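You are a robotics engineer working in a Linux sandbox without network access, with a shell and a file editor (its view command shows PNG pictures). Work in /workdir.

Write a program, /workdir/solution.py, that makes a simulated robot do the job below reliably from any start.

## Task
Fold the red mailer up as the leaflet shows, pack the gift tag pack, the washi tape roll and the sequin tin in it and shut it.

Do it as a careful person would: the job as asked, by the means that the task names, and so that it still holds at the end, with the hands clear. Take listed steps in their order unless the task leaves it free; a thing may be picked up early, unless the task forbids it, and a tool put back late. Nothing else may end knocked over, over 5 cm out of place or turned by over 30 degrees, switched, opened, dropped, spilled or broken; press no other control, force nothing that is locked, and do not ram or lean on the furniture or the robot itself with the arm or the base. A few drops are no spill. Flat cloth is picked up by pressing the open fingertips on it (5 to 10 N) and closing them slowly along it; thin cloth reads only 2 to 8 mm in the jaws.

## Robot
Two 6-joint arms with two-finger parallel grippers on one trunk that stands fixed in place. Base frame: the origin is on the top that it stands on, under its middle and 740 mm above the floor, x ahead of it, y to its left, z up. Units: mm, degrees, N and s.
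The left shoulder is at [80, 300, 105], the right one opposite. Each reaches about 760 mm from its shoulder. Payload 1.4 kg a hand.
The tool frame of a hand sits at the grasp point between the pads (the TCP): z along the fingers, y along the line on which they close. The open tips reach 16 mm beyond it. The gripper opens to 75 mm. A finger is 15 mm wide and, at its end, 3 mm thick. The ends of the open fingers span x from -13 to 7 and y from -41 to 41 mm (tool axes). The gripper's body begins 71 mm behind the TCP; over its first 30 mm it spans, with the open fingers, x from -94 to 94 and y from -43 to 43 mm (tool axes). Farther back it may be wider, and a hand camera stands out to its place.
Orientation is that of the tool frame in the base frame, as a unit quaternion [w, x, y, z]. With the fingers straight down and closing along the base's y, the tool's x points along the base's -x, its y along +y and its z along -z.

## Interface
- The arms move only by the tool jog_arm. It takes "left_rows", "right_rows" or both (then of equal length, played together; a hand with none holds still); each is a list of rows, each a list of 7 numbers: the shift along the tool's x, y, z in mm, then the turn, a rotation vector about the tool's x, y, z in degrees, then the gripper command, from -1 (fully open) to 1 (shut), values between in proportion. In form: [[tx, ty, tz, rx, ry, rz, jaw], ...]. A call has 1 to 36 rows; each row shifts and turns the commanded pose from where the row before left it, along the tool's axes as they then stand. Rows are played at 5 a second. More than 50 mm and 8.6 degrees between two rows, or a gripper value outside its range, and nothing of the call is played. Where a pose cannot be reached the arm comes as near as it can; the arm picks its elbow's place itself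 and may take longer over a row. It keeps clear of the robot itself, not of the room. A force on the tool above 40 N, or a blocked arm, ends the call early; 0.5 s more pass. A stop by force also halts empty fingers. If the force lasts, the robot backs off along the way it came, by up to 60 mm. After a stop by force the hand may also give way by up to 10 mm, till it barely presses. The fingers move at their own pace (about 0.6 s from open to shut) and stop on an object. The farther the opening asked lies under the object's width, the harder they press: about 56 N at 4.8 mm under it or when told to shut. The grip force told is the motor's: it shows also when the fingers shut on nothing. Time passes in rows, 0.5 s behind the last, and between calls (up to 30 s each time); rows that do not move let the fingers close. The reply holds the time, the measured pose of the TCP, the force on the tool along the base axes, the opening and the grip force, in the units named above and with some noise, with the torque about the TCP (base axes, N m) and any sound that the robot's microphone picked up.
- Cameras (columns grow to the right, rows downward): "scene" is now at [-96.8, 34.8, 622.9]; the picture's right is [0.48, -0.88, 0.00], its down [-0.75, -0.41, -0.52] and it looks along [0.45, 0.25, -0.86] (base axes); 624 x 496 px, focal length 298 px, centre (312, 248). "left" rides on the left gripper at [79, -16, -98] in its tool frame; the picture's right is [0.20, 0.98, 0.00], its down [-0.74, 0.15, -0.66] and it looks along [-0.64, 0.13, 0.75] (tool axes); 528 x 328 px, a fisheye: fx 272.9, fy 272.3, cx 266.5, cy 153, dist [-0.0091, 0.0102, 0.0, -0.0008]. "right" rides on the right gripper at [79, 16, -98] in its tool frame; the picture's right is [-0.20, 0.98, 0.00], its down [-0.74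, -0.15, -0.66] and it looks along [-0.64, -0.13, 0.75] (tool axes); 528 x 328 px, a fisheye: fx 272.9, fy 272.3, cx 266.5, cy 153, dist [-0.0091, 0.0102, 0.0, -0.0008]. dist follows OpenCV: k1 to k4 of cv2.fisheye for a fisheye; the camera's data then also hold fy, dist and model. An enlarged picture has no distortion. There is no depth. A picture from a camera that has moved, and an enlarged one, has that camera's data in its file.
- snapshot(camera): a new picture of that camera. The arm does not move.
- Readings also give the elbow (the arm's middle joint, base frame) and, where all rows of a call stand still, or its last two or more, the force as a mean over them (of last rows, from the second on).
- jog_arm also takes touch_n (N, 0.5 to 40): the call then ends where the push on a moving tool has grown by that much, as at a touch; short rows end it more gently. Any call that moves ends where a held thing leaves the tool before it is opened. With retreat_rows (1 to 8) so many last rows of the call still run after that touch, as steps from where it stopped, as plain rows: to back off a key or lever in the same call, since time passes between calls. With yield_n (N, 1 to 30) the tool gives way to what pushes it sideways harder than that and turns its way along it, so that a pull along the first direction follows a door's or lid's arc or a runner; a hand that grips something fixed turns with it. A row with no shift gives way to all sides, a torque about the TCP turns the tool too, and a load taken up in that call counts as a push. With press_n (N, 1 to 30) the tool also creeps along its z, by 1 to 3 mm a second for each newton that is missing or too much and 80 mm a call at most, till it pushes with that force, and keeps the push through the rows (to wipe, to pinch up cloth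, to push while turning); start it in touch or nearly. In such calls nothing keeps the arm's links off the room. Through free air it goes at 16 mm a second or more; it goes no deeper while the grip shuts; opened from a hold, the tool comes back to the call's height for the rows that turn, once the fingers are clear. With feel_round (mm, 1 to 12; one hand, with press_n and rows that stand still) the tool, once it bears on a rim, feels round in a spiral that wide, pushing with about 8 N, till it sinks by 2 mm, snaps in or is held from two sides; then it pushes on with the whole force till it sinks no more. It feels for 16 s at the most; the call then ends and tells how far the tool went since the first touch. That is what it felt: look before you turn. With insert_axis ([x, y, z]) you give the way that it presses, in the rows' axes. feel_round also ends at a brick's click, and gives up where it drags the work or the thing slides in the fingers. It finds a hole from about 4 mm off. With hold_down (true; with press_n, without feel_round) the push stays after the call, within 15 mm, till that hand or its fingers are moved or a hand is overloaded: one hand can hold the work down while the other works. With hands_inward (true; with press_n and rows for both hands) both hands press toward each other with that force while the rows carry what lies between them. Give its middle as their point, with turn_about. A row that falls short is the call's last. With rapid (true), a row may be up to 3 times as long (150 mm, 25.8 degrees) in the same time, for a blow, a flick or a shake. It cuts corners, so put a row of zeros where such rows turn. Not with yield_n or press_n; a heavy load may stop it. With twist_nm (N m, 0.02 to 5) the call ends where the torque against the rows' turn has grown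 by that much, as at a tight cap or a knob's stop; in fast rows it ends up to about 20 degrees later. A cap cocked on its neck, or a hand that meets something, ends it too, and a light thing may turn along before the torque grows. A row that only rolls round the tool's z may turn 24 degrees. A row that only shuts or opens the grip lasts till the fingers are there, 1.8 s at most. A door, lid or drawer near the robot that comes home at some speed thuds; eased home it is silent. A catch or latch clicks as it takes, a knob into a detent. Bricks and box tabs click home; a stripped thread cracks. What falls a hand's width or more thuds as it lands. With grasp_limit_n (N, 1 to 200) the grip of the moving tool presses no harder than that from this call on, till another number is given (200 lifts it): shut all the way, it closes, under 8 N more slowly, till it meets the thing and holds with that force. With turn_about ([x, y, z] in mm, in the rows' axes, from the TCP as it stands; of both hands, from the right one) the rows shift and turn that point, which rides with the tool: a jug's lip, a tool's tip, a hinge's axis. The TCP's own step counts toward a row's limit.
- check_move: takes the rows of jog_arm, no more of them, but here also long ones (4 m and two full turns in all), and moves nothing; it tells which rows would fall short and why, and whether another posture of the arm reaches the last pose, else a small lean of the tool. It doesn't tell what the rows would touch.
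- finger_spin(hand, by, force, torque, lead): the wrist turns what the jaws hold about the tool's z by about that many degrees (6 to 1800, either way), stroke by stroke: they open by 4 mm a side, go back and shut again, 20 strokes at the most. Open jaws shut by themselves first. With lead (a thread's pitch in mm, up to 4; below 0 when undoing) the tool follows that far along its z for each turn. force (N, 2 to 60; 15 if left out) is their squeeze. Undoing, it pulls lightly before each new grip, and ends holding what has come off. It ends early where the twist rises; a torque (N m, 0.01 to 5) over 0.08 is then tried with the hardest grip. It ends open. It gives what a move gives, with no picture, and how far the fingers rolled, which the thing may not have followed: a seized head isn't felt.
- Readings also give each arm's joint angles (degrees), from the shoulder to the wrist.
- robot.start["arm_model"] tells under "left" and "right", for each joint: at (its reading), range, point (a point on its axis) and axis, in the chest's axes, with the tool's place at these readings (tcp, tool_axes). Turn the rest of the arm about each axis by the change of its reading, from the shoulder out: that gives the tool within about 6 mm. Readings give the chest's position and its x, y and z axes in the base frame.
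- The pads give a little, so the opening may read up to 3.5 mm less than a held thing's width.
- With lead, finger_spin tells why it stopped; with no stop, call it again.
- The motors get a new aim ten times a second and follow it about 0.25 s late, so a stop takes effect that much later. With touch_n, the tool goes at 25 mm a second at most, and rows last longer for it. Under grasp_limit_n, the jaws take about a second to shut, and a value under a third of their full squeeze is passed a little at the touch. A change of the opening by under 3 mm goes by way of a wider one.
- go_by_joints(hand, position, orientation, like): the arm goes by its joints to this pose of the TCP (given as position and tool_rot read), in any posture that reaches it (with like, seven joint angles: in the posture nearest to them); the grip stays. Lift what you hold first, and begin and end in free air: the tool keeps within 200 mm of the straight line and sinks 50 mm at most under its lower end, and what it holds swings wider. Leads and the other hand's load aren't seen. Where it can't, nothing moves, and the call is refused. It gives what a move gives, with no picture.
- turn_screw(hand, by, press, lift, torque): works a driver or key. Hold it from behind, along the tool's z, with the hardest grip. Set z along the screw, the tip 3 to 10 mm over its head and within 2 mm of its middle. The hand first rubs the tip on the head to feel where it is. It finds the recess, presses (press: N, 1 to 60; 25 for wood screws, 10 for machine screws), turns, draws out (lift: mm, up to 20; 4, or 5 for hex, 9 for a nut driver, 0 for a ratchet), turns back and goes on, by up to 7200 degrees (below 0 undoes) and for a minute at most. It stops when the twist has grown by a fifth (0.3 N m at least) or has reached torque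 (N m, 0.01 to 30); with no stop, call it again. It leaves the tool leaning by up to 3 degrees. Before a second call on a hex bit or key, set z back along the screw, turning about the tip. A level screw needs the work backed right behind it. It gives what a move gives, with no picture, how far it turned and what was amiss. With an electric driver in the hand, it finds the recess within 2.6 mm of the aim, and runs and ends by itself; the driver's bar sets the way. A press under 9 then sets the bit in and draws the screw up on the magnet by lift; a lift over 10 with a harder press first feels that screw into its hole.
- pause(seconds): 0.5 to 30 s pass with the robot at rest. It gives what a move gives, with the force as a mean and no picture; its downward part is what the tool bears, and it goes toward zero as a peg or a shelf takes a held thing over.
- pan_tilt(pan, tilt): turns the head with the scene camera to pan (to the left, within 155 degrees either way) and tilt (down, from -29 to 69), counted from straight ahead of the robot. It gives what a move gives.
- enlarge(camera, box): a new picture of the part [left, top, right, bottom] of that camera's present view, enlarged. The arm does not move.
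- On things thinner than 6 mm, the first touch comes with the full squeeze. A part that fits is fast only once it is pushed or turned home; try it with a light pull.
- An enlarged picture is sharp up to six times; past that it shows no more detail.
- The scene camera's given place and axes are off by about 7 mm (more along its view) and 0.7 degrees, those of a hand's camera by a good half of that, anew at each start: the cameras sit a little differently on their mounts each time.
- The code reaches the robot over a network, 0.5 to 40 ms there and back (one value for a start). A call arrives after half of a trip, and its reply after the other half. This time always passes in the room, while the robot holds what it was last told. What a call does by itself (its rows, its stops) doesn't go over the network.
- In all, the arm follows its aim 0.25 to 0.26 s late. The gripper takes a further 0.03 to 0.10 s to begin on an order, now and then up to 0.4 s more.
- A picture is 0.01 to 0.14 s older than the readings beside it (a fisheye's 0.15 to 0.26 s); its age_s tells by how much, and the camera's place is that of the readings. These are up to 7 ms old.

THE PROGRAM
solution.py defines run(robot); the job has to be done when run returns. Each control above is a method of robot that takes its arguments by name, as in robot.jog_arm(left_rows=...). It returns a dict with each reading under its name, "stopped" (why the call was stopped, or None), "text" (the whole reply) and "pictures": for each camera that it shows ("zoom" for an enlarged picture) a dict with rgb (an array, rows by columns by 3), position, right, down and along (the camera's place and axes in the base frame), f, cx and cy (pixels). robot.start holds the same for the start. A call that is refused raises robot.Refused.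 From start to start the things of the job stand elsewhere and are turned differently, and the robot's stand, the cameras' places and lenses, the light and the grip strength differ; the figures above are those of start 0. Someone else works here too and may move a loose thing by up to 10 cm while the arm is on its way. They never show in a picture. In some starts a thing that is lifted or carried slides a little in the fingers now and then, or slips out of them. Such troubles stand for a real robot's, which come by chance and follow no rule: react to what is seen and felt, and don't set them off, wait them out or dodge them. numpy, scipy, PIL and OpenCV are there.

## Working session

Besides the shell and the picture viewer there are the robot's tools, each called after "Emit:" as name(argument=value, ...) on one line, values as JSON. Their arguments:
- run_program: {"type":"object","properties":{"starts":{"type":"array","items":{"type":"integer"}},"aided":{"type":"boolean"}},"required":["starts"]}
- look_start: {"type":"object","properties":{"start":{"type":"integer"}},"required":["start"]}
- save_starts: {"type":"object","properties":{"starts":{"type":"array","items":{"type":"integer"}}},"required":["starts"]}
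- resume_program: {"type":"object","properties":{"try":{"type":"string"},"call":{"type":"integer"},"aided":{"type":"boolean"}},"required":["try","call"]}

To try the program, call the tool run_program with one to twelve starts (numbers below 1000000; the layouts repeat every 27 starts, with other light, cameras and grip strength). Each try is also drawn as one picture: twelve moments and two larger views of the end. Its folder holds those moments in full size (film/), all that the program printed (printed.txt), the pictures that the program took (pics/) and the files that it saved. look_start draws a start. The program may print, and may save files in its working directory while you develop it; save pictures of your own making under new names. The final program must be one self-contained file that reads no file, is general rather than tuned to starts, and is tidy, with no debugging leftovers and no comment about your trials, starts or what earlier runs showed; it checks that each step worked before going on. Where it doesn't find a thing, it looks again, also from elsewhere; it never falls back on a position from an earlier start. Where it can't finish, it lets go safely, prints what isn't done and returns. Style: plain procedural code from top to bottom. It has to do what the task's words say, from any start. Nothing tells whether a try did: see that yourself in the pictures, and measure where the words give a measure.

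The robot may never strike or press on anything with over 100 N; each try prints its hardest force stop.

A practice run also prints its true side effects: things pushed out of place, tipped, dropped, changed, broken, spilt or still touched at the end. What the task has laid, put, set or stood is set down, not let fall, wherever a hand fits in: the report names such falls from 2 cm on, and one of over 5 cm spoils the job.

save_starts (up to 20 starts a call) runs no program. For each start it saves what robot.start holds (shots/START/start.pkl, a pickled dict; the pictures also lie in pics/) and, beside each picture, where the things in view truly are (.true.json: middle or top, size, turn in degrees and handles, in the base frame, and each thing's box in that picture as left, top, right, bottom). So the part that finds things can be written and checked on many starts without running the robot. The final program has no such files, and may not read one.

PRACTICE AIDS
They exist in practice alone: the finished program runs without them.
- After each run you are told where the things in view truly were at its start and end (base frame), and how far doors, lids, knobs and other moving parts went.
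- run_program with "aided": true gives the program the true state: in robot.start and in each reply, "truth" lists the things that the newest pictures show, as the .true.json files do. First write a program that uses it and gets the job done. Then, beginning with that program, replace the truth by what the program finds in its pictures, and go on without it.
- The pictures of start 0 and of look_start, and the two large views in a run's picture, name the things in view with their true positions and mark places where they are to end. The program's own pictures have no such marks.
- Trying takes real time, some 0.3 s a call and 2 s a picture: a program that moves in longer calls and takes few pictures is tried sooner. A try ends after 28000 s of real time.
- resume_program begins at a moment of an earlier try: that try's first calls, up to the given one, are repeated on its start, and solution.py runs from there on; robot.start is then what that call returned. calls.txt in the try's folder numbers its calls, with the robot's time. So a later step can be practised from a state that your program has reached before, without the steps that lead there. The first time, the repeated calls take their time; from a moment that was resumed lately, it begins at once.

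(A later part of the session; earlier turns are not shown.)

```bash
cd /workdir && ls shots | tr '\n' ' '; cat my/vis.py
```

```text
0 1 10 11 12 13 14 15 16 17 18 19 2 20 21 22 23 24 25 26 27 28 29 3 30 34 35 39 4 5 6 61 62 66 7 8 88 89 9 93 

MOUNT = {'left': (np.array([78.55, -16.3, -97.7]), rotation([-34.38, -27.93, 74.68])),
         'right': (np.array([78.55, 16.3, -97.7]), rotation([-29.52, -36.23, 96.78]))}
VIEWPOINTS = [(230, -40, 80, -50, 0, -90), (190, 10, 90, -80, 50, -120), (200, 160, 110, -90, 60, -120), (220, 150, 100, -110, 60, -110),
              (230, 210, 130, -80, 30, 30), (220, 80, 90, -20, 40, 120), (190, 40, 70, -60, 0, 110)]


def outline_table():
    polygons = [outline[:, :2].astype('f4') for *_, outline in PANELS.values()]
    rows, fences = [], np.zeros((len(polygons), 8, 3))
    for i, V in enumerate(polygons):
        for j, (a, b) in enumerate(zip(V, np.roll(V, -1, 0))):
            length = np.linalg.norm(b - a)
            n = np.array([(b - a)[1], (a - b)[0]]) / length
            n *= np.sign(n @ (a - V.mean(0)))
            fences[i, j] = *n, -n @ a
            for t in np.arange(4, length - 3, 5):
                p = a + (b - a) * t / length
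                cut = all(cv2.pointPolygonTest(W, tuple(map(float, p + n)), False) < 0 for W in polygons)
                rows.append([i, *p, 1.5, *n, 0, cut])
    rows = np.array(rows)
    return rows[:, 0].astype(int), rows[:, 1:4], rows[:, 4:7], rows[:, 7] > 0, fences


OWNER, RIM, OUTWARD, CUT, FENCES = outline_table()


def mounted(hand, P, R, error):
    return P + R @ (MOUNT[hand][0] + error[12:15]), R @ rotation(error[15:]) @ MOUNT[hand][1]


def shifted(picture, error):
    R = np.column_stack([picture[k] for k in ('right', 'down', 'along')])
    return picture['position'] + R @ error[:3], R @ rotation(error[3:])


def project(view, points, pose=None):
    t, R = pose or view['pose']
    d = (np.atleast_2d(points) - t) @ R
    if 'dist' in view:
        r = np.hypot(d[:, 0], d[:, 1]) + 1e-9
        angle = np.minimum(np.arctan2(r, d[:, 2]), 1.6)
        scale = angle * np.polyval([*view['dist'][::-1], 1], angle ** 2) / r
    else:
        scale = 1 / np.maximum(d[:, 2], 30)
    return d[:, :2] * scale[:, None] * [view['f'], view.get('fy', view['f'])] + [view['cx'], view['cy']]


def arm_cover(view, hands):
    limbs = [([0, 0, 0], [0, 0, 10], 52), ([0, 0, 0], [-110, 0, 330], 24)]
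    for hand in hands:
        P, R = measured(hand)
        (base, shoulder, elbow, wrist, W, _), joint_axes = chain(hand, ik(hand, P, R)[0])[2:]
        half, upper = S['last'][hand + '_width'] / 2, unit(elbow - shoulder)
        limbs += [(base, shoulder, 52), (shoulder, elbow, 55), (elbow, elbow + 70 * upper, 66), (elbow + 45 * upper, wrist, 54),
                  (wrist, W, 58), (W, W + 80 * R[:, 2], 48), (W, W + 70 * joint_axes[4], 45)]
        parts = [([-65, 0, -82], [-20, 0, -82], 55), ([-20, 0, -118], MOUNT[hand][0], 14), (MOUNT[hand][0], MOUNT[hand][0], 32)]
        parts += [([x, s * (half + 14), -62], [0, s * half, 10], 16) for s in (1, -1) for x in (-85, -60, -35, -5)]
        limbs += [(P + R @ a, P + R @ b, radius) for a, b, radius in parts]
    cover = np.zeros(view['rgb'].shape[:2], 'u1')
    for a, b, radius in limbs:
        points = np.linspace(a, b, 10)
        for (u, v), depth in zip(np.clip(project(view, points), -9999, 9999), np.linalg.norm(points - view['pose'][0], axis=1)):
            cv2.circle(cover, (int(u), int(v)), int(1.1 * radius * view['f'] / depth), 1, -1)
    return cover > 0


def prepare(picture, camera):
    view = dict(picture)
    rgb = view['rgb'].astype('f4')
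    view['redness'] = (rgb[..., 0] - np.maximum(rgb[..., 1], rgb[..., 2])) / (rgb[..., 0] + rgb[..., 1] + 10)
    if camera in BASE:
        view['q'] = sagged(camera, ik(camera, *reading(camera))[0])
        view['pose'] = mounted(camera, *measured(camera), S['error'][camera])
        hidden = (cv2.blur(rgb[..., 0], (3, 3)) < 85) | arm_cover(view, [OTHER[camera]])
    else:
        view['pose'] = shifted(picture, S['error']['scene'])
        hidden = arm_cover(view, BASE)
    red = cv2.blur(view['redness'], (3, 3)) > 0.27
    view['hidden'] = hidden & ~red
    view['vote'] = np.where(red, 1, np.where(hidden, 0, -1)).astype('f4')
    return view


def snap(camera):
    return prepare(S['robot'].snapshot(camera=camera)['pictures'][camera], camera)


def head(pan, tilt):
    note(S['robot'].pan_tilt(pan=float(pan), tilt=float(tilt)))
    S['scene'] = snap('scene')
    return S['scene']


def close_up(points, margin):
    H, W = S['scene']['rgb'].shape[:2]
    uv = project(S['scene'], points)
    half = min(max(np.ptp(uv[:, 0]) / 2 + margin, (np.ptp(uv[:, 1]) / 2 + margin) * W / H), W / 2 - 1) * np.array([1, H / W])
    middle = np.clip((uv.min(0) + uv.max(0)) / 2, half, [W, H] - half)
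    reply = S['robot'].enlarge(camera='scene', box=[int(v) for v in (*(middle - half), *(middle + half))])
    return prepare(reply['pictures']['zoom'], 'scene')


def frames(box):
    return [np.array(part) for part in zip(*fold(box).values())]


def rim_points(box, local=RIM, owner=OWNER):
    R, t = frames(box)
    return np.einsum('nij,nj->ni', R[owner], local) + t[owner]


def first_hit(box, eye, points):
    R, t = frames(box)
    origin = np.einsum('pj,pji->pi', eye - t, R)
    rays = (points - eye) @ R
    k = (1.5 - origin[:, None, 2]) / (rays[..., 2] + 1e-9)
    hit = origin[:, None, :] + k[..., None] * rays
    hit[..., 2] = 1
    return np.where((hit @ FENCES.transpose(0, 2, 1) <= 0).all(2) & (k > 0), k, np.inf)


def visible_rim(view, box):
    R, t = frames(box)
    eye = view['pose'][0]
    sight = eye - rim_points(box)
    distance = np.linalg.norm(sight, axis=1)
    sight = np.einsum('nj,nji->ni', sight / distance[:, None], R[OWNER])
    local = RIM + 1.5 * np.sign(sight[:, 2:]) * UP
    P, beyond, ahead = (rim_points(box, local + d) for d in (0, OUTWARD, np.cross(UP, OUTWARD)))
    uv = project(view, P)
    along = project(view, ahead) - uv
    normal = along[:, ::-1] * [1, -1] / (np.linalg.norm(along, axis=1)[:, None] + 1e-9)
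    normal *= np.sign(((project(view, beyond) - uv) * normal).sum(1))[:, None]
    aside = normal @ view['pose'][1][:, :2].T
    hits = first_hit(box, eye, P)
    hits[OWNER, np.arange(len(P))] = np.inf
    in_front = (hits.min(0) - 1) * distance > -1
    clear = np.isinf(first_hit(box, eye, P + 3 * aside).min(0)) & np.isinf(first_hit(box, eye, P + 8 * aside).min(0))
    cut_shows = CUT & ((sight * OUTWARD).sum(1) > 0.45) & (box.get('back', 0) > 45)
    framed = (uv > 4).all(1) & (uv < np.array(view['rgb'].shape[1::-1]) - 5).all(1)
    keep = in_front & framed & (clear | cut_shows) & (abs(sight[:, 2]) > 0.08)
    return local[keep], OWNER[keep], uv[keep], normal[keep]


def edge_profile(view, uv, normal, reach):
    steps = np.arange(-reach - 2, reach + 2.1, 0.5)
    along = normal[:, ::-1] * [1, -1]
    sample = lambda image, q: map_coordinates(image, [q[..., 1], q[..., 0]], order=1, cval=np.nan, output='f4')
    q = uv[:, None] + steps[:, None] * normal[:, None]
    redness = sum(sample(view['redness'], q + d * along[:, None]) for d in (-2, 0, 2)) / 3
    hidden = sample(view['hidden'].astype('f4'), q + 1.5 * normal[:, None])[:, 4:-4] != 0
    drop = np.nan_to_num(np.minimum(redness[:, 1:-7], 0.6) - redness[:, 7:-1]) * (redness[:, :-8] > 0.28)
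    return steps[4:-4], np.where(hidden, 0, np.maximum(drop, 0)), hidden


def match_edges(view, box, reach):
    local, owner, uv, normal = visible_rim(view, box)
    steps, drop, hidden = edge_profile(view, uv, normal, reach)
    best = np.argmax(np.minimum(drop, 0.3) + 0.2 * drop - 0.003 * abs(steps), 1)
    found = drop[np.arange(len(best)), best] > 0.14
    weight = drop ** 3 * (abs(steps - steps[best, None]) <= 2) + 1e-12
    offset = weight @ steps / weight.sum(1)
    return dict(local=local[found], owner=owner[found], at=(uv + offset[:, None] * normal)[found], normal=normal[found],
                offset=offset[found], expected=(~hidden[:, len(steps) // 2]).sum())


def edge_errors(view, match, box, pose=None):
    return ((project(view, rim_points(box, match['local'], match['owner']), pose) - match['at']) * match['normal']).sum(1)


def locate_blank(view):
    cell, corner = 6, np.array([-260, -760])
    X, Y = np.meshgrid(np.arange(180) * cell + corner[0], np.arange(254) * cell + corner[1])
    uv = project(view, np.stack([X, Y, 0 * X + 3], -1).reshape(-1, 3)).reshape(*X.shape, 2).astype('f4')
    votes = cv2.remap(view['vote'], uv, None, cv2.INTER_LINEAR)
    results = []
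    for yaw in range(0, 360, 4):
        shape = np.zeros((109, 109), 'u1')
        for *_, outline in PANELS.values():
            cv2.fillConvexPoly(shape, np.round(16 * ((outline @ turn(UP, yaw).T)[:, :2] / cell + 54)).astype('i4'), 1, shift=4)
        pattern = 1.5 * shape - 0.5 * cv2.dilate(shape, np.ones((7, 7)))
        _, score, _, (i, j) = cv2.minMaxLoc(cv2.matchTemplate(votes, pattern.astype('f4'), cv2.TM_CCORR))
        results.append((score / shape.sum(), corner[0] + (i + 54) * cell, corner[1] + (j + 54) * cell, yaw))
    score, x, y, yaw = max(results)
    return score, dict(x=float(x), y=float(y), yaw=float(yaw))


def fit_edges(view, box, spread, reaches):
    keys = list(spread)
    prior, scale = np.array([box.get(k, 0.) for k in keys]), np.array(list(spread.values()), float)
    for reach in reaches:
        match = match_edges(view, box, reach)

        def errors(values):
            e = edge_errors(view, match, {**box, **dict(zip(keys, values))})
            return np.r_[e / (1 + (6 * e / reach) ** 2) ** 0.3, 3 * (values - prior) / scale]

        box = {**box, **dict(zip(keys, np.clip(least_squares(errors, [box.get(k, 0.) for k in keys], ftol=1e-3).x, prior - 4 * scale, prior + 4 * scale)))}
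    match = match_edges(view, box, 3)
    return box, 2 * (abs(match['offset']) < 2).sum() - match['expected']


def silhouettes(view, boxes, shrink):
    H, W = view['vote'].shape
    corners = [np.einsum('nij,kj->nki', R, PANELS[name][3]) + t[:, None] for name, (R, t) in fold(boxes).items()]
    corners = [np.round(16 * (project(view, c.reshape(-1, 3)) + 0.5) / shrink - 8).astype('i4').reshape(len(c), -1, 2) for c in corners]
    for polygons in zip(*corners):
        mask = np.zeros((H // shrink, W // shrink), 'u1')
        for polygon in polygons:
            cv2.fillConvexPoly(mask, polygon, 1, shift=4)
        yield mask


def fit_region(view, prior, spread, count=60, rounds=24):
    keys, random = list(spread), np.random.default_rng(0)
    centre, scale = np.array([prior.get(k, 0.) for k in keys]), np.array(list(spread.values()), float)
    votes = cv2.resize(view['vote'], None, fx=0.5, fy=0.5, interpolation=cv2.INTER_AREA)
    per_square_mm = (view['f'] / 2 / np.linalg.norm(view['pose'][0] - [prior['x'], prior['y'], 40])) ** 2
    mean, covariance = np.zeros(len(keys)), 1.5 * np.eye(len(keys))
    for _ in range(rounds):
        z = np.clip(random.multivariate_normal(mean, covariance, count), -5, 5)
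        masks = silhouettes(view, {**prior, **dict(zip(keys, (centre + z * scale).T))}, 2)
        score = np.array([votes[mask > 0].sum() for mask in masks]) / per_square_mm - 40 * np.log1p(z ** 2).sum(1)
        best = z[np.argsort(-score)[:count // 5]]
        mean, covariance = best.mean(0), 0.55 * covariance + 0.45 * (best - mean).T @ (best - mean) / len(best)
    return np.sort(score)[-count // 5:].mean(), {**prior, **dict(zip(keys, centre + mean * scale))}


def best_fit(view, priors, spread):
    fits = []
    for prior in priors:
        overlap, box = fit_region(view, prior, spread)
        box, edges = fit_edges(view, box, spread, (6, 4, 3))
        fits.append((overlap + 25 * edges + 300 * (prior is priors[0]), box))
    return max(fits, key=lambda fit: fit[0])[1]


def misfit(view, box):
    mask = next(silhouettes(view, {**box, **{k: np.array([box[k]]) for k in ('x', 'y', 'yaw')}}, 1))
    inward, outward = (cv2.distanceTransform(m, cv2.DIST_L2, 3) for m in (mask, 1 - mask))
    mm = view['f'] / np.linalg.norm(view['pose'][0] - [box['x'], box['y'], 40])
    missing, extra = (view['vote'] < 0) & (inward > 3 * mm) & (inward < 14 * mm), (view['vote'] > 0) & (outward > 3 * mm) & (outward < 14 * mm)
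    return sum(cv2.morphologyEx(part.astype('u1'), cv2.MORPH_OPEN, np.ones((int(4 * mm),) * 2)).sum() for part in (missing, extra)) / mm ** 2


def fit_camera(view, box):
    t, R = view['pose']
    moved = lambda x: (t + x[:3], rotation(x[3:]) @ R)
    x = np.zeros(6)
    for reach in (36, 24, 14, 8, 4, 3):
        match = match_edges({**view, 'pose': moved(x)}, box, reach)
        errors = lambda x: np.r_[edge_errors(view, match, box, moved(x)), x[:3] / (8 if reach > 20 else 40), x[3:] / 6]
        x = least_squares(errors, x, loss='cauchy', f_scale=max(0.7, reach / 6), ftol=1e-3).x
    good = abs(edge_errors(view, match, box, moved(x))) < 1.2
    return {k: match[k][good] for k in ('local', 'owner', 'at', 'normal')} if good.sum() > max(30, 0.55 * match['expected']) else None


FINGER_ENDS = np.array([[5, -39, 15.5], [5, 39, 15.5]])


def finger_ends(hand, views):
    image = np.percentile([view['rgb'][..., 0] for view in views], 60, axis=0).astype('f4')
    ends = []
    for u, v in project(views[0], FINGER_ENDS, MOUNT[hand]).astype(int) - [35, 32]:
        patch = cv2.resize(image[v:v + 80, u:u + 70], None, fx=4, fy=4, interpolation=cv2.INTER_CUBIC)
        dark = patch < (np.percentile(patch, 5) + np.median(patch[:60])) / 2
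        _, labels, stats, _ = cv2.connectedComponentsWithStats(dark.astype('u1'))
        rows, columns = np.nonzero(labels == 1 + np.argmax(stats[1:, 4]))
        ends.append([u + columns[rows < rows.min() + 10].mean() / 4 - 0.4, v + rows.min() / 4 - 0.5])
    return np.array(ends)


def solve_errors(box, scene, pictures):
    scene_match = fit_camera(scene, box)
    matches = {hand: [(view, m) for view in views for m in [fit_camera(view, box)] if m] for hand, views in pictures.items()}
    if scene_match is None or min(map(len, matches.values())) < 4:
        return None
    ends = {hand: finger_ends(hand, views) for hand, views in pictures.items()}
    split = lambda x: ({**box, 'x': x[0], 'y': x[1], 'yaw': x[2]}, dict(scene=x[3:9], left=x[9:27], right=x[27:]))
    weighed = lambda e: e / np.sqrt(len(e) / 20)

    def errors(x):
        trial, error = split(x)
        parts = [2 * weighed(edge_errors(scene, scene_match, trial, shifted(scene, error['scene']))), error['scene'] / [7, 7, 12, 0.7, 0.7, 0.7]]
        for hand in BASE:
            e = error[hand]
            parts += [weighed(edge_errors(view, m, trial, mounted(hand, *corrected(hand, view['q'], e), e))) for view, m in matches[hand]]
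            parts += [(e - USUAL_ERROR) / ERROR_SPREAD, 1.5 * (project(pictures[hand][0], FINGER_ENDS, mounted(hand, np.zeros(3), np.eye(3), e)) - ends[hand]).ravel()]
        return np.concatenate(parts)

    result = least_squares(errors, np.r_[box['x'], box['y'], box['yaw'], np.zeros(6), USUAL_ERROR, USUAL_ERROR], loss='soft_l1', f_scale=2, ftol=1e-4)
    say('calibrated', [len(m) for m in matches.values()], round(result.cost))
    return split(result.x)


def top_face(name, yaw, cell):
    grid = np.arange(-48 // cell, 48 // cell + 1) * cell
    x, y, _ = np.moveaxis(np.dstack([*np.meshgrid(grid, grid), np.zeros((len(grid),) * 2)]) @ turn(UP, yaw), 2, 0)
    r = np.hypot(x, y)
    layers = {'gift tag pack': [((abs(x) < 39) & (abs(y) < 24), (190, 145, 95)), ((abs(x - 26) < 8) & (abs(y + 3) < 10), (155, 118, 82)),
                                ((x > -32) & (x < 13.5) & (abs(y) < 14) & (abs(y) < 22 - 1.3 * x + 0.1), (235, 230, 210)),
                                ((y > -9) & (abs(x + 14) < 3.6 - 0.32 * y), (85, 120, 70))],
              'washi tape roll': [(r < 22.5, (205, 105, 125)), (r < 16.5, (190, 165, 160)), (r < 14.5, (75, 75, 65))],
              'sequin tin': [(r < 24.5, (175, 172, 165)), (r < 21, (60, 85, 160)), (r < 10, (95, 115, 170))]}[name]
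    face = np.zeros((*r.shape, 3), 'f4')
    for region, colour in layers:
        face[region] = colour
    return face, layers[0][0].astype('f4')


def tints(rgb):
    r, g, b = np.moveaxis(np.log(rgb.astype('f4') + 12), 2, 0)
    return np.dstack([(r + g + b) / 3, 1.5 * (r - g), 1.5 * (b - g)])


def match_item(view, name, low, high, cell, yaws, top):
    X, Y = np.meshgrid(*(np.arange(a - 48, b + 49, cell) for a, b in zip(low, high)))
    uv = project(view, np.stack([X, Y, 0 * X + top], -1).reshape(-1, 3)).reshape(*X.shape, 2).astype('f4')
    image = tints(cv2.remap(view['rgb'], uv, None, cv2.INTER_LINEAR))
    channels, energy = cv2.split(image), (image ** 2).sum(2)
    results = []
    for yaw in yaws:
        face, mask = top_face(name, yaw, cell)
        face, weight = tints(face), mask / mask.sum()
        usual = np.tensordot(weight, face, 2)
        pattern = (face - usual) * weight[..., None]
        contrast = (pattern * (face - usual)).sum()
        mean = np.dstack([cv2.matchTemplate(c, weight, cv2.TM_CCORR) for c in channels])
        spread = np.maximum(cv2.matchTemplate(energy, weight, cv2.TM_CCORR) - (mean ** 2).sum(2), 0.3 * contrast)
        score = cv2.matchTemplate(image, pattern, cv2.TM_CCORR) / np.sqrt(spread * contrast) - 0.4 * ((mean - usual)[..., 1:] ** 2).sum(2)
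        _, best, _, (i, j) = cv2.minMaxLoc(score)
        results.append((best, low[0] + i * cell, low[1] + j * cell, yaw))
    return max(results)


def locate_item(view, name, low, high, top=22):
    oblong = name == 'gift tag pack'
    score, x, y, yaw = match_item(view, name, low, high, 3, range(0, 360 if oblong else 1, 12), top)
    score, x, y, yaw = match_item(view, name, (x - 6, y - 6), (x + 6, y + 6), 1, yaw + np.arange(-8, 9, 2) * oblong, top)
    return score, np.array([x, y, top - 13.]), yaw if oblong else None


def on_board(view, p):
    ring = project(view, [p + 48 * turn(UP, a)[:, 0] for a in range(0, 360, 15)])
    return (map_coordinates(tints(view['rgb'])[..., 1], ring.T[::-1]) < -0.2).mean() > 0.25


def items_around(view, p, expected):
    found = {}
    for name in S['to pack']:
        score, at, yaw = locate_item(view, name, p[:2] - 130, p[:2] + 130)
        if name in expected and score < 0.7:
            near = locate_item(view, name, expected[name][0][:2] - 6, expected[name][0][:2] + 6)
            score, at, yaw = max((score, at, yaw), (near[0] + 0.13, *near[1:]), key=lambda match: match[0])
        if score > 0.5 and not on_board(view, at):
            at, yaw = locate_item(view, name, at[:2] - 21, at[:2] + 21, 16)[1:]
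        say('HOVER', name, '%.2f' % score, at, yaw, true_item(name))
        if score > 0.5:
            found[name] = at, yaw
    return found


def sampled(view, image, points):
    u, v = project(view, points.reshape(-1, 3)).T
    return map_coordinates(image, [v, u], order=0).reshape(points.shape[:-1])


def locate_leaflet(view):
    red = np.where(view['rgb'][..., 0] < 60, 0, cv2.blur(tints(view['rgb'])[..., 1], (3, 3)))
    drawing, margin = [(-20, -10), (20, -10), (0, 12)], [(-66, -25), (66, -25), (-55, 30), (55, 30), (-35, -43), (35, -43)]
    cells = np.array([[(u + du, v + dv) for du, dv in drawing + margin] for u in (-137, 0, 137) for v in (52, 138, 226)])
    sheet = np.dstack([cells[..., 0], 6 + 0.47 * cells[..., 1], 0.88 * cells[..., 1]])
    places, yaws = np.mgrid[200:650:8, -450:451:8, 0:1].reshape(3, -1).T, np.arange(-170, -9, 4)
    samples = (sampled(view, red, places[:, None, None] + sheet @ turn(UP, yaw).T) for yaw in yaws)
    score = np.array([np.clip((seen[..., :3].min(2) - seen[..., 3:].max(2)) / 0.25, 0, 1).mean(1) for seen in samples])
    weight = score ** 8 / (score ** 8).sum()
    say('leaflet', round(score.max(), 2), weight.sum(0) @ places, round(weight.sum(1) @ yaws))
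    return (weight.sum(0) @ places, turn(UP, weight.sum(1) @ yaws)) if score.max() > 0.45 else None


def locate_board(view):
    grid = np.moveaxis(np.mgrid[-200:700:4, -750:750:4, 6:7][..., 0], 0, 2)
    green = sampled(view, (tints(view['rgb'])[..., 1] < -0.35) & ~view['hidden'], grid).astype('u1')
    _, labels, stats, _ = cv2.connectedComponentsWithStats(cv2.morphologyEx(green, cv2.MORPH_CLOSE, np.ones((5, 5))))
    if stats[1:, 4].max(initial=0) < 200:
        return None
    (x, y), size, yaw = cv2.minAreaRect(grid[labels == 1 + stats[1:, 4].argmax()][:, :2].astype('f4'))
    return np.array([x, y, 0]), turn(UP, yaw), np.array(size) / 2
```

```bash
cd /workdir && cat my/dbg.py; sed -n 1,400p my/ops.py
```

```text
import copy, pickle
np.set_printoptions(precision=1, suppress=True, linewidth=200)
STATE=None; DRY=False
KNOWN = {}; LOG = []; VIEWS = []; LINES = []
NAMES = {'front wall': 'front', 'back wall': 'back', 'lid': 'lid', 'tuck flap': 'tuck'}
for _s, _n in ((1, 'right '), (-1, 'left ')):
    for _a, _b in (('front ear', 'front ear'), ('back ear', 'back ear'), ('lid wing', 'wing'), ('outer wall', 'outer'), ('wall top', 'top'), ('inner wall', 'inner')):
        NAMES[_n + _a] = (_b, _s)
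def learn(r):
    for t in r.get('truth') or []: KNOWN[t['name']] = t
def mine(p):
    a, b, d = S.get('gauge', (np.zeros(3), np.zeros(3), 0))
    return b + turn(UP, d) @ (np.array(p, float) - a)
def set_gauge(box):
    if 'red mailer' not in KNOWN: return
    m = KNOWN['red mailer']
    S['gauge'] = np.r_[m['centre'][:2], 0], np.array([box['x'], box['y'], 0]), ((box['yaw'] - m['yaw'] + 180) % 360 - 180) * 0.6
def tb():
    if 'red mailer' not in KNOWN: return S['box']
    m = KNOWN['red mailer']; c = mine(m['centre'])
    box = dict(x=c[0], y=c[1], yaw=(m['yaw'] + S.get('gauge', [0] * 3)[2] + 30) % 360 - 30)
    for n, k in NAMES.items():
        if 'red mailer ' + n in KNOWN: box[k] = KNOWN['red mailer ' + n]['now'] * (1 if isinstance(k, str) else 1)
    return box
def short(k): return k[0].upper() if isinstance(k, str) else ''.join(w[0] for w in k[0].split()) + '+-'[k[1] < 0]
def show(b): return f"({b['x']:.0f},{b['y']:.0f},{b['yaw']:.0f}) " + ' '.join(f'{short(k)}{v:.0f}' for k, v in b.items() if k in PANELS and abs(v) > 2.5 and (isinstance(k, str) or k[0] == 'wing' or not 65 < b.get(('inner', k[1]), 0)))
def ts():
    m = KNOWN.get('red mailer')
    return show(tb()) + (f" tilt{m['tilt']:.0f}" if m and m['tilt'] > 1 else '')
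def say(*a): LINES.append(' '.join(map(str, a)))
def state(): return copy.deepcopy({k: v for k, v in S.items() if k not in ('robot', 'last', 'scene', 'strict')})
def mark(tag):
    if LOG and tag: LOG[-1].setdefault('tags', []).append(tag); LOG[-1]['S'] = state(); LOG[-1]['known'] = dict(KNOWN)
def st(hand, tag='', tip=TIP):
    b = tb(); B = turn(UP, b['yaw'])
    i = lambda v: ','.join('%.0f' % a for a in v)
    mark(tag)
    say(tag, hand[0], i(B.T @ (tip_of(hand, tip) - [b['x'], b['y'], 0])), 'F', i(B.T @ force(hand)), 'w%.0f' % S['last'][hand + '_width'], ts())
class Spy:
    def __init__(s, robot): s.robot = robot; s.start = robot.start; s.Refused = robot.Refused
    def __getattr__(s, name):
        def call(**k):
            r = getattr(s.robot, name)(**k); learn(r)
            if 'left_position' in r: LOG.append(dict(clock=r.get('clock', 0), known=dict(KNOWN), r={k: v for k, v in r.items() if k not in ('pictures', 'text', 'truth')}))
            if r.get('stopped') or [k for k in r if 'reach' in k]: say('STOP', r.get('stopped'), [r[k] for k in r if 'reach' in k])
            if r.get('heard'): say('HEARD', r['heard'])
            return r
        return call
def keep(tag, camera, view, **more):
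    if not DRY: VIEWS.append(dict(tag=tag, camera=camera, picture={k: v for k, v in view.items() if k not in ('redness', 'hidden', 'vote', 'pose', 'q')}, last={k: v for k, v in S['last'].items() if k not in ('pictures', 'text', 'truth')},
                 error=dict(S['error']), truth=tb() if KNOWN else None, tilt=KNOWN.get('red mailer', {}).get('tilt'), items={n: (mine(k['centre']), k.get('yaw')) for n, k in KNOWN.items() if 'mailer' not in n}, **more))
def dump():
    pickle.dump(LOG, open('log.pkl', 'wb')); pickle.dump(VIEWS, open('views.pkl', 'wb')); open('lines.txt', 'w').write('\n'.join(LINES) + '\n')
def expect(*a, **k): pass
def true_item(n): return (mine(KNOWN[n]['centre']), KNOWN[n].get('yaw'), KNOWN[n].get('tilt')) if n in KNOWN else ''
def item_log(n):
    if n in KNOWN: say('ITEM', n, turn(UP, -tb()['yaw']) @ (mine(KNOWN[n]['centre']) - inside(tb(), 0, 0, 0)), KNOWN[n].get('tilt'))
def looked(view, box, bad, wide, camera='scene'):
    import sys
    tag = sys._getframe(2).f_code.co_name
    keep(tag, camera, view, est=dict(box)); tag += '*' * (camera != 'scene'); mark('L:' + tag); t = tb()
    err = {k: (box.get(k, 0) - t.get(k, 0) + 180) % 360 - 180 for k in {*box, *t}}
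    say('LOOK', tag, show(box), 'mis%.0f' % bad, 'WIDE' * wide, '| err', *['%s%+.0f' % (k if k in ('x', 'y', 'yaw') else short(k), e) for k, e in err.items() if abs(e) > (2.5 if k in ('x', 'y', 'yaw') else 5 if isinstance(k, str) else 12)])
_begin = begin
def begin(robot):
    global STATE
    if not DRY and robot.start['clock'] < 1: STATE = None
    _begin(Spy(robot))
    if STATE: S.update(STATE[0]); KNOWN.update(STATE[1])
    learn(robot.start)
    if STATE: S['scene'] = snap('scene'); S.setdefault('seen', {}); S.setdefault('to pack', list(ITEMS))
    if STATE and 'seen' not in STATE[0]: S['box'] = tb(); S['turner'] = S.get('W')
def VARIANT(): return int(abs(S['robot'].start['left_position'][2]) * 10) % 4


def jaw_for(gap):
    return 1 - gap / 37.5


def home(hand):
    p = np.array([290., SIDE[hand] * 300, 120])
    return pose_at(hand, p, leaning(hand, p, 15))


def axes(box):
    B = turn(UP, box['yaw'])
    return B[:, 0], B[:, 1]


def nearest_first(p):
    return sorted(BASE, key=lambda hand: np.linalg.norm(p - BASE[hand]))


def near_end(box, hand, x):
    return x * np.sign(axes(box)[0] @ (BASE[hand] - inside(box, 0, 0, 0)))


def pinching(hand):
    return 1 < S['last'][hand + '_width'] < 6 or DRY


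def back_off(hand, by=70):
    P, R = S['cmd'][hand]
    move(hand, [(P - by * R[:, 2], R)])


def reach(hand, p, R, jaw, by=70, tip=TIP):
    swing(hand, *pose_at(hand, p - by * R[:, 2], R, tip=tip), jaw=jaw)


def pad_of(R, facing, gap):
    return TIP - np.sign(R[:, 1] @ facing) * np.array([0, gap / 2, 0])


def slide(box, goal):
    d = inside(goal, 0, 0, 0) - inside(box, 0, 0, 0)
    d *= min(1.7, 190 / np.linalg.norm(d))

    def merit(choice):
        hand, p, R = choice
        return min(3, *(leeway(hand, *pose_at(hand, q, R)) for q in (p, p + 50 * UP, p + d, p + d + 40 * UP)))

    spots = [(hand, inside(box, x, y, 3)) for hand in nearest_first(inside(box, 0, 0, 0))
             for x, y in [(0, 0), (0, 95), (0, 186), (130, 0), (-130, 0)]]
    hand, p, R = max(((hand, p, leaning(hand, p + d / 2, tilt)) for hand, p in spots for tilt in (0, 8, 15)), key=merit)
    reach(hand, p + 20 * UP, R, 1, 30)
    p = land(hand, p, R)
    st(hand, 'touch')
    move(hand, [pose_at(hand, p + d * k, R, -4 * UP + 4 * unit(d)) for k in (0, 0.5, 1)], step=12)
    st(hand, 'slid')
    S['held', hand] = p, R
    unpress(hand, 50)


def pivoted(box, degrees):
    pivot = inside(box, 0, -70, 0)
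    x, y, _ = pivot + turn(UP, degrees) @ (inside(box, 0, 0, 0) - pivot)
    return dict(x=x, y=y, yaw=box['yaw'] + degrees)


def shove(box, degrees):
    m, stops = np.sign(degrees), [pivoted(box, a) for a in np.linspace(0, degrees, 6)]
    p, middle = inside(box, 104 * m, 268, 0), inside(stops[2], 80 * m, 264, 0)
    hand = nearest_first(middle)[0]
    R = max((leaning(hand, middle, tilt) for tilt in (15, 25, 35)), key=lambda R: min(6, leeway(hand, *pose_at(hand, p + 3 * UP, R))))
    reach(hand, p + 20 * UP, R, 1, 30)
    land(hand, p, R)
    for stop in stops:
        move(hand, [pose_at(hand, inside(stop, 82 * m, 264, tip_of(hand)[2]), R, -4 * UP - 1.5 * m * axes(stop)[0])], step=8)
        st(hand, 'shove'); expect(0, 'shove', **stop)
    S['held', hand] = p, R
    unpress(hand, 50)


def land(hand, p, R, tip=TIP):
    p = p * [1, 1, 0]
    move(hand, [pose_at(hand, p + 14 * UP, R, None, tip)])
    settle(hand, tries=1)
    move(hand, [pose_at(hand, p - 6 * UP, R, None, tip)], step=5)
    return p + tip_of(hand, tip)[2] * UP


def flap_edge(box, flap, x):
    _, _, d, outline = PANELS[flap]
    return inside(box, x, d[1] * (outline @ d).max(), 0), -turn(UP, box['yaw']) @ d


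def flip_grasp(hand, box, flap, x, deg, leans=(0, 6, -6, 12, -12, 18, -18)):
    edge, inward = flap_edge(box, flap, x)
    across, options = cross(UP, inward), []
    for aside in leans:
        for s in (1, -1):
            R = turn(inward, aside) @ frame(-UP, s * across)
            poses = [pose_at(hand, edge + 74 * inward + h * UP, turn(across, a) @ R, None, pad_of(R, -inward, 74)) for a, h in [(-7, 33), (-7, 3), (deg / 2, 43), (deg, 3)]]
            P, Q = poses[-1]
            ease = min((P + HULL[hand] @ Q.T)[HULL[hand][:, 2] < -50, 2].min() / 3 - 4, *(leeway(hand, *pose) for pose in poses))
            options.append((min(ease, 4) - abs(aside) / 100 + min(ik(hand, *pose)[1] for pose in poses) / 1000, R))
    return max(options, key=lambda option: option[0])


def flip(hand, box, flap, x, deg, dip, squeeze):
    edge, inward = flap_edge(box, flap, x)
    tipped = lambda a, R: turn(cross(UP, inward), a) @ R
    ease, R = flip_grasp(hand, box, flap, x, deg); say('flip ease', hand, ease, R[:, 2])
    pusher, anchor = pad_of(R, inward, 74), pad_of(R, -inward, 74)
    swing(hand, *pose_at(hand, edge - 9 * inward + 35 * UP, tipped(-7, R), None, pusher), jaw=jaw_for(74))
    p = land(hand, edge - 9 * inward, tipped(-7, R), pusher)
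    move(hand, [pose_at(hand, p + k * inward, tipped(-7, R), -3 * UP + 1.5 * inward, pusher) for k in (0, 18)], step=5)
    st(hand, 'abut', pusher); expect(0, 'abut')
    p = tip_of(hand, pusher) + 74 * inward + 3 * UP
    at = lambda a, n: pose_at(hand, p, tipped(a, R), 2 * inward - n * UP, anchor)
    move(hand, [at(-dip, 6), at(-dip, 16)], step=6)
    st(hand, 'anchored', anchor); st(hand, '', pusher)
    r = grip(hand, 1, 6, grasp_limit_n=12)
    gap = r[hand + '_width']
    p, anchor = p - (74 - gap) / 2 * inward, pad_of(R, -inward, gap)
    st(hand, 'squeezed', anchor); say(r[hand + '_finger_force'])
    try:
        for group in np.array_split(np.linspace(-2, deg, 24), 4):
            if S['last'][hand + '_width'] < 53 and not DRY:
                break
            move(hand, [at(a, 20) for a in group], grasp_limit_n=squeeze if group[0] > 0 else 12)
            st(hand, 'flip', anchor); say('g', S['last'][hand + '_finger_force']); expect(0, 'flip', **{flap: group[-1] + 4})
        else:
            wait(2)
            move(hand, [at(0.45 * deg, 20)], step=10)
    except Setback:
        pass
    R = measured(hand)[1]
    move(hand, [pose_at(hand, tip_of(hand, anchor) + 2 * UP, R, None, anchor)] * 3, jaw=-1, grasp_limit_n=200)
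    anchor = pad_of(R, -inward, 75)
    move(hand, [pose_at(hand, p + 14 * UP, R, None, anchor), pose_at(hand, p + 45 * UP, R, None, anchor)], step=12)
    st(hand, 'flipped', anchor); expect(0, 'flipped', **{flap: deg / 2})


def pinch_front(hand, box, x, R):
    angle = np.radians(box['front'])
    edge_y, edge_z = -61.5 - 64 * np.cos(angle), 1.5 + 64 * np.sin(angle)
    depth = min(26, edge_z - 7)
    p = inside(box, x, max(edge_y + 27, -88), edge_z - depth)
    reach(hand, p, R, -1, depth + 25)
    move(hand, [pose_at(hand, p + 12 * UP, R)])
    settle(hand, tries=1)
    move(hand, [pose_at(hand, p, R)], step=10)
    st(hand, 'astride'); expect(0, 'astride')
    grip(hand, 1, 5, grasp_limit_n=16)
    st(hand, 'closing')
    move(hand, [pose_at(hand, inside(box, x, -68, 66 - depth), R)], step=5)
    grip(hand, 1, 3, grasp_limit_n=200)
    st(hand, 'gripped'); expect(0, 'gripped', front=88)


def carried(box, route, P, R):
    P, R = (P - inside(box, 0, 0, 0)) @ turn(UP, box['yaw']), turn(UP, -box['yaw']) @ R
    return [(inside(stop, *P), turn(UP, stop['yaw']) @ R) for stop in route]


def carry_grasp(hand, box, route):
    ex, ey = axes(box)
    options = []
    for aside in (0, 10, -10, 20, -20):
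        for s in (1, -1):
            R = turn(ey, aside) @ frame(-UP, s * ex)
            paths = [carried(box, route, *pose_at(hand, inside(box, near_end(box, hand, 24), y, z), R)) for y, z in [(-64, 45), (-90, 75)]]
            ease = np.minimum.accumulate([min(leeway(hand, *a), leeway(hand, *b)) for a, b in zip(*paths)])
            count = max(2, (ease > 0).sum())
            options.append((10 * count + min(ease[count - 1], 6) - abs(aside) / 100 + min(ik(hand, *pose)[1] for pose in paths[0]) / 1000, hand, R, route[:count]))
    return max(options, key=lambda option: option[0])


def carry(hand, box, R, route):
    ey = axes(box)[1]
    pinch_front(hand, box, near_end(box, hand, 24), R)
    p = tip_of(hand)
    p = p + (-64 - (p - inside(box, 0, 0, 0)) @ ey) * ey + 4 * UP
    poses = carried(box, route, *pose_at(hand, p, R))
    move(hand, [(P - k * axes(stop)[1], Q) for (P, Q), stop, k in zip(poses, route, np.linspace(0, 10, len(route)))], step=20)
    settle(hand, tries=1)
    shift(hand, -4 * UP)
    st(hand, 'carried'); expect(0, 'carried', **route[-1])
    P, R = S['cmd'][hand]
    move(hand, [(P - 18 * axes(route[-1])[1], R)] * 3, jaw=-1)
    back_off(hand, 40)
    st(hand, 'left'); expect(0, 'left', front=44)


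def hold_wall(box, hand, goal):
    ex, ey = axes(box)
    m = -SIDE[hand]
    y = -61.5 - 32 * np.cos(np.radians(box['front']))
    p = on(box, 'floor', 35 * m, y, 22)
    R = tool(hand, p, lean(-m * ex, 32), ey)
    reach(hand, p, R, -1, 70)
    move(hand, [pose_at(hand, p, R)], step=15)
    settle(hand, tries=1)
    st(hand, 'astride'); expect(0, 'astride')
    R = turn(ex, 7) @ R
    move(hand, [pose_at(hand, p + (-64 - y) * 0.6 * ey + 4 * UP, R)] * 2, jaw=0)
    grip(hand, 1, 3, grasp_limit_n=16)
    grip(hand, 1, 2, grasp_limit_n=200)
    z = tip_of(hand)[2]
    p, R = on(goal, 'floor', 35 * m, -64.5, z), turn(UP, goal['yaw'] - box['yaw']) @ R
    move(hand, [pose_at(hand, p + 6 * UP, R)], step=15)
    settle(hand, tries=1)
    move(hand, [pose_at(hand, p, R), pose_at(hand, p, R, -14 * UP)], step=10)
    S['held', hand] = p, R
    st(hand, 'held'); expect(0, 'held', front=83, **goal)


def fold_ear(box, hand, wall):
    ex, ey = axes(box)
    m, d = -SIDE[hand], PANELS[wall][2][1]
    ear = (wall + ' ear', m)
    spot = lambda a, r, off=0: on({**box, ear: a}, ear, m * (95 + r), d * 88, -off)
    R = frame(lean(-m * ex, 56), -ey) if d > 0 else tool(hand, spot(0, 40), lean(-m * ex, 54), ey)
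    swung = lambda a: turn(UP, -m * (d > 0) * np.clip((a - 30) / 2.2, 0, 42)) @ R
    start = box.get(ear, 0)
    reach(hand, spot(start, 46, 16), R, 1, 60)
    move(hand, [pose_at(hand, spot(start, 46, 16), R)])
    settle(hand, tries=1)
    st(hand, 'by'); expect(0, 'by')
    for group in [(20, 45), (70, 95), (120, 148)]:
        move(hand, [pose_at(hand, spot(a, 42), swung(a), 3 * unit(spot(a, 42, -1) - spot(a, 42))) for a in group], step=8)
        st(hand, 'ear'); expect(0, 'ear', **{wall[0] + 'e_' + 'pm'[m < 0]: group[-1]})
    wait(5); st(hand, '5s')
    move(hand, [pose_at(hand, spot(a, r), swung(a)) for a, r in [(130, 46), (95, 50), (60, 60)]], step=15)
    back_off(hand, 50)
    st(hand, 'free'); expect(0, 'free', **{wall[0] + 'e_' + 'pm'[m < 0]: 88})


def square_back(box, hand, seconds):
    ex, ey = axes(box)
    m = -SIDE[hand]
    R = frame(lean(-m * ex, 60), -ey)
    at = lambda x, y, z, F=None: pose_at(hand, on(box, 'floor', m * x, y, z), R, F)
    swing(hand, *at(135, 105, 55), jaw=1)
    move(hand, [at(80, 105, 36)], step=15)
    st(hand, 'behind'); expect(0, 'behind')
    move(hand, [at(80, 68, 40, -2 * ey), at(80, 66, 40, -5 * ey)], step=8)
    wait(seconds); st(hand, 'square'); expect(0, 'square', back=90)
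    move(hand, [at(80, 66, 40), at(85, 88, 40), at(150, 88, 50)], step=8)
    st(hand, 'free'); expect(0, 'free', back=85)


def sideways(box, hand, tilt, forward=0):
    ex, ey = axes(box)
    return turn(ex, forward) @ frame(lean(SIDE[hand] * ex, tilt), -ey)


def upright_front(box, hand):
    ex, ey = axes(box)
    p, R = S['held', hand]
    p, R = S['held', hand] = p + 3 * ey, turn(ex, -8) @ R
    move(hand, [pose_at(hand, p, R), pose_at(hand, p, R, -14 * UP)], step=8)
    st(hand, 'upright'); expect(0, 'upright', front=90)


def roll_side(box, hand):
    holder, m = OTHER[hand], -SIDE[hand]
    held, square = S['held', holder]
    pivot, Q = inside(box, -98 * m, 0, 0), turn(axes(box)[1], -9 * m)
    below = lambda x: pose_at(hand, inside(box, x * m, 0, 14), sideways(box, hand, 56))
    reach(hand, inside(box, 250 * m, 0, 14), sideways(box, hand, 56), 1, 30)
    move(holder, [pose_at(holder, held, square), pose_at(holder, pivot + Q @ (held - pivot) + 3 * UP, Q @ square)], step=8)
    move(hand, [below(250)])
    settle(hand, tries=1)
    st(hand, 'tilted')
    move(hand, [below(208)], step=10)
    st(hand, 'under'); expect(0, 'under')
    upright_front(box, holder)

    def at(o, t, i, tilt, forward, newtons, gap=0):
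        shape, R = {**box, ('outer', m): o, ('top', m): t, ('inner', m): i}, sideways(box, hand, tilt, forward)
        return pose_at(hand, on(shape, ('inner', m), 208 * m, -5, 0), R, newtons * fold(shape)['inner', m][0][:, 2], pad_of(R, m * axes(box)[0], gap))

    move(hand, [at(20, 3, 5, 56, 0, 1), at(40, 5, 10, 52, 0, 1), at(62, 8, 12, 45, 5, 2)], step=8)
    st(hand, 'roll')
    for newtons in (3, 7):
        move(hand, [at(82, 12, 18, 35, 12, 2), at(85, 25, 30, 25, 20, newtons)], step=8)
        st(hand, 'roll' if newtons < 5 else 'again'); expect(0, 'roll', **{k + '_' + 'pm'[m < 0]: v for k, v in dict(outer=85, top=25, inner=30).items()})
        if abs((tip_of(hand) - inside(box, 0, 0, 0)) @ axes(box)[0]) < 86:
            break
    else:
        raise Setback('the side wall does not roll over')
    for gap in (20, 40, 58):
        move(hand, [at(85, 25, 30, 25, 20, 3, gap)] * 2, jaw=jaw_for(gap))
    st(hand, 'spread'); expect(0, 'spread')
    move(hand, [at(85, 40, 45, 18, 25, 4, 58)], step=8)
    st(hand, 'open'); expect(0, 'open', **{k + '_' + 'pm'[m < 0]: v for k, v in dict(outer=85, top=40, inner=45).items()})


def catch_side(box, hand):
    m = -SIDE[hand]
    out, start = m * axes(box)[0], box['outer', m]
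    upright_front(box, OTHER[hand])

    def at(angle, off, newtons=0):
        R = sideways(box, hand, np.clip(98 - angle, 0, 58), 25)
        p = on({**box, ('outer', m): angle}, ('outer', m), 148 * m, -5, 0)
        return pose_at(hand, p + off * out, R, -newtons * out, pad_of(R, -out, 72))

    reach(hand, inside(box, 250 * m, 0, 40), sideways(box, hand, 56), jaw_for(72), 30)
    move(hand, [at(start, 60), at(start, 20)], step=15)
    settle(hand, tries=1)
    st(hand, 'by'); expect(0, 'by')
    for angle in np.linspace(start, 88, 4)[1:]:
        move(hand, [at(angle, 0, 2)], step=8)
        st(hand, 'catch'); expect(0, 'catch', **{'outer_' + 'pm'[m < 0]: angle})


def comb_side(box, hand):
    m, R = -SIDE[hand], sideways(box, hand, 0, 25)
    for z, gap in [(55, 58), (40, 50), (30, 40), (24, 32)]:
        move(hand, [pose_at(hand, inside(box, 104 * m, -5, z), R, -3 * UP, pad_of(R, -m * axes(box)[0], gap))], step=5, jaw=jaw_for(gap))
        st(hand, 'comb'); expect(0, 'comb')
        if tip_of(hand)[2] > z + 21:
            raise Setback('a finger came down on the side wall')


def lock_side(box, hand):
    at = lambda z, F=None: pose_at(hand, inside(box, -94 * SIDE[hand], 17, z), sideways(box, hand, 0, 42), F)
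    clicks = S['clicks']
    for newtons in (6, 6, 12):
        move(hand, [at(24)], step=6)
        for _ in range(7):
            squeezed = grip(hand, 1, 3, grasp_limit_n=200)[hand + '_width']; st(hand, 'squeeze')
            if squeezed <= 11.5:
                break
            grip(hand, 1, 3, grasp_limit_n=5)
        if not 6 < squeezed <= 11.5 and not DRY:
            break
        if grip(hand, 1, 3, grasp_limit_n=newtons)[hand + '_finger_force'] > newtons + 9:
            grip(hand, jaw_for(13))
            grip(hand, 1, 6, grasp_limit_n=newtons); st(hand, 'regrip')
        move(hand, [at(9)], step=3); st(hand, 'drag')
        move(hand, [at(9, -18 * UP)], step=3); st(hand, 'drag')
        expect(0, 'pinch', **{k + '_' + 'pm'[SIDE[hand] > 0]: 90 for k in ('outer', 'top', 'inner')})
        move(hand, [at(9)], step=10)
        grip(hand, jaw_for(14)); st(hand, 'eased')
        if DRY or S['clicks'] > clicks:
            break
        move(hand, [at(36)], step=8)
    grip(hand, jaw_for(36 if S['clicks'] > clicks else 70), grasp_limit_n=200)
    move(hand, [pose_at(hand, inside(box, -94 * SIDE[hand], -43, 90), sideways(box, hand, 0, 25))])
    st(hand, 'done')


def unload(hand):
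    R = S.pop(('held', hand), measured(hand))[1]
    move(hand, [pose_at(hand, tip_of(hand), R)], step=15)


def set_down(hand):
    if S.pop(('load', hand), False) and S['last'][hand + '_width'] > 12:
        shift(hand, -tip_of(hand)[2] * UP, step=5, touch_n=8)


def part_fingers(hand):
    width = S['last'][hand + '_width']
    if width > 0.8 or DRY:
        grip(hand, jaw_for(np.clip(width + 12, 40, 75)), grasp_limit_n=200); expect(0, 'parted', **({'front': 50} if abs(S['box'].get(('inner', 1), 0)) < 45 and S['box'].get('front', 0) > 70 else {}))


def let_go(hand):
    unload(hand)
    part_fingers(hand)
    leave(hand)


def leave(hand):
    p, R = tip_of(hand), S['cmd'][hand][1]
    p[2] = max(p[2], 105)
    away = [pose_at(hand, p + [0, 40 * SIDE[hand], 0], R), pose_at(hand, p + [-20, 170 * SIDE[hand], 0], R)]
    first, *rest = [spaced(hand, *pose) for pose in dense(S['cmd'][hand], away, 30)]
    move(hand, [first, *takewhile(lambda pose: ik(hand, *pose)[1] > -3, rest)], step=44)
    swing(hand, *home(hand))


def pin_floor(box, hand):
    ey = axes(box)[1]
    p = inside(box, 10 * SIDE[hand], -15, 3)
    R = tool(hand, p, lean(ey, 43), ey)
    reach(hand, p + 12 * UP, R, 1, 80)
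    press(hand, p, R, 18, 4 * ey)
    st(hand, 'hold'); expect(0, 'hold')


def over_crease(box, hand, r, angle):
    return on({**box, 'back': angle}, 'back', 15 * SIDE[hand], 61.5 + r, 0)


def facing_crease(box, hand, tilt):
    ey = axes(box)[1]
```

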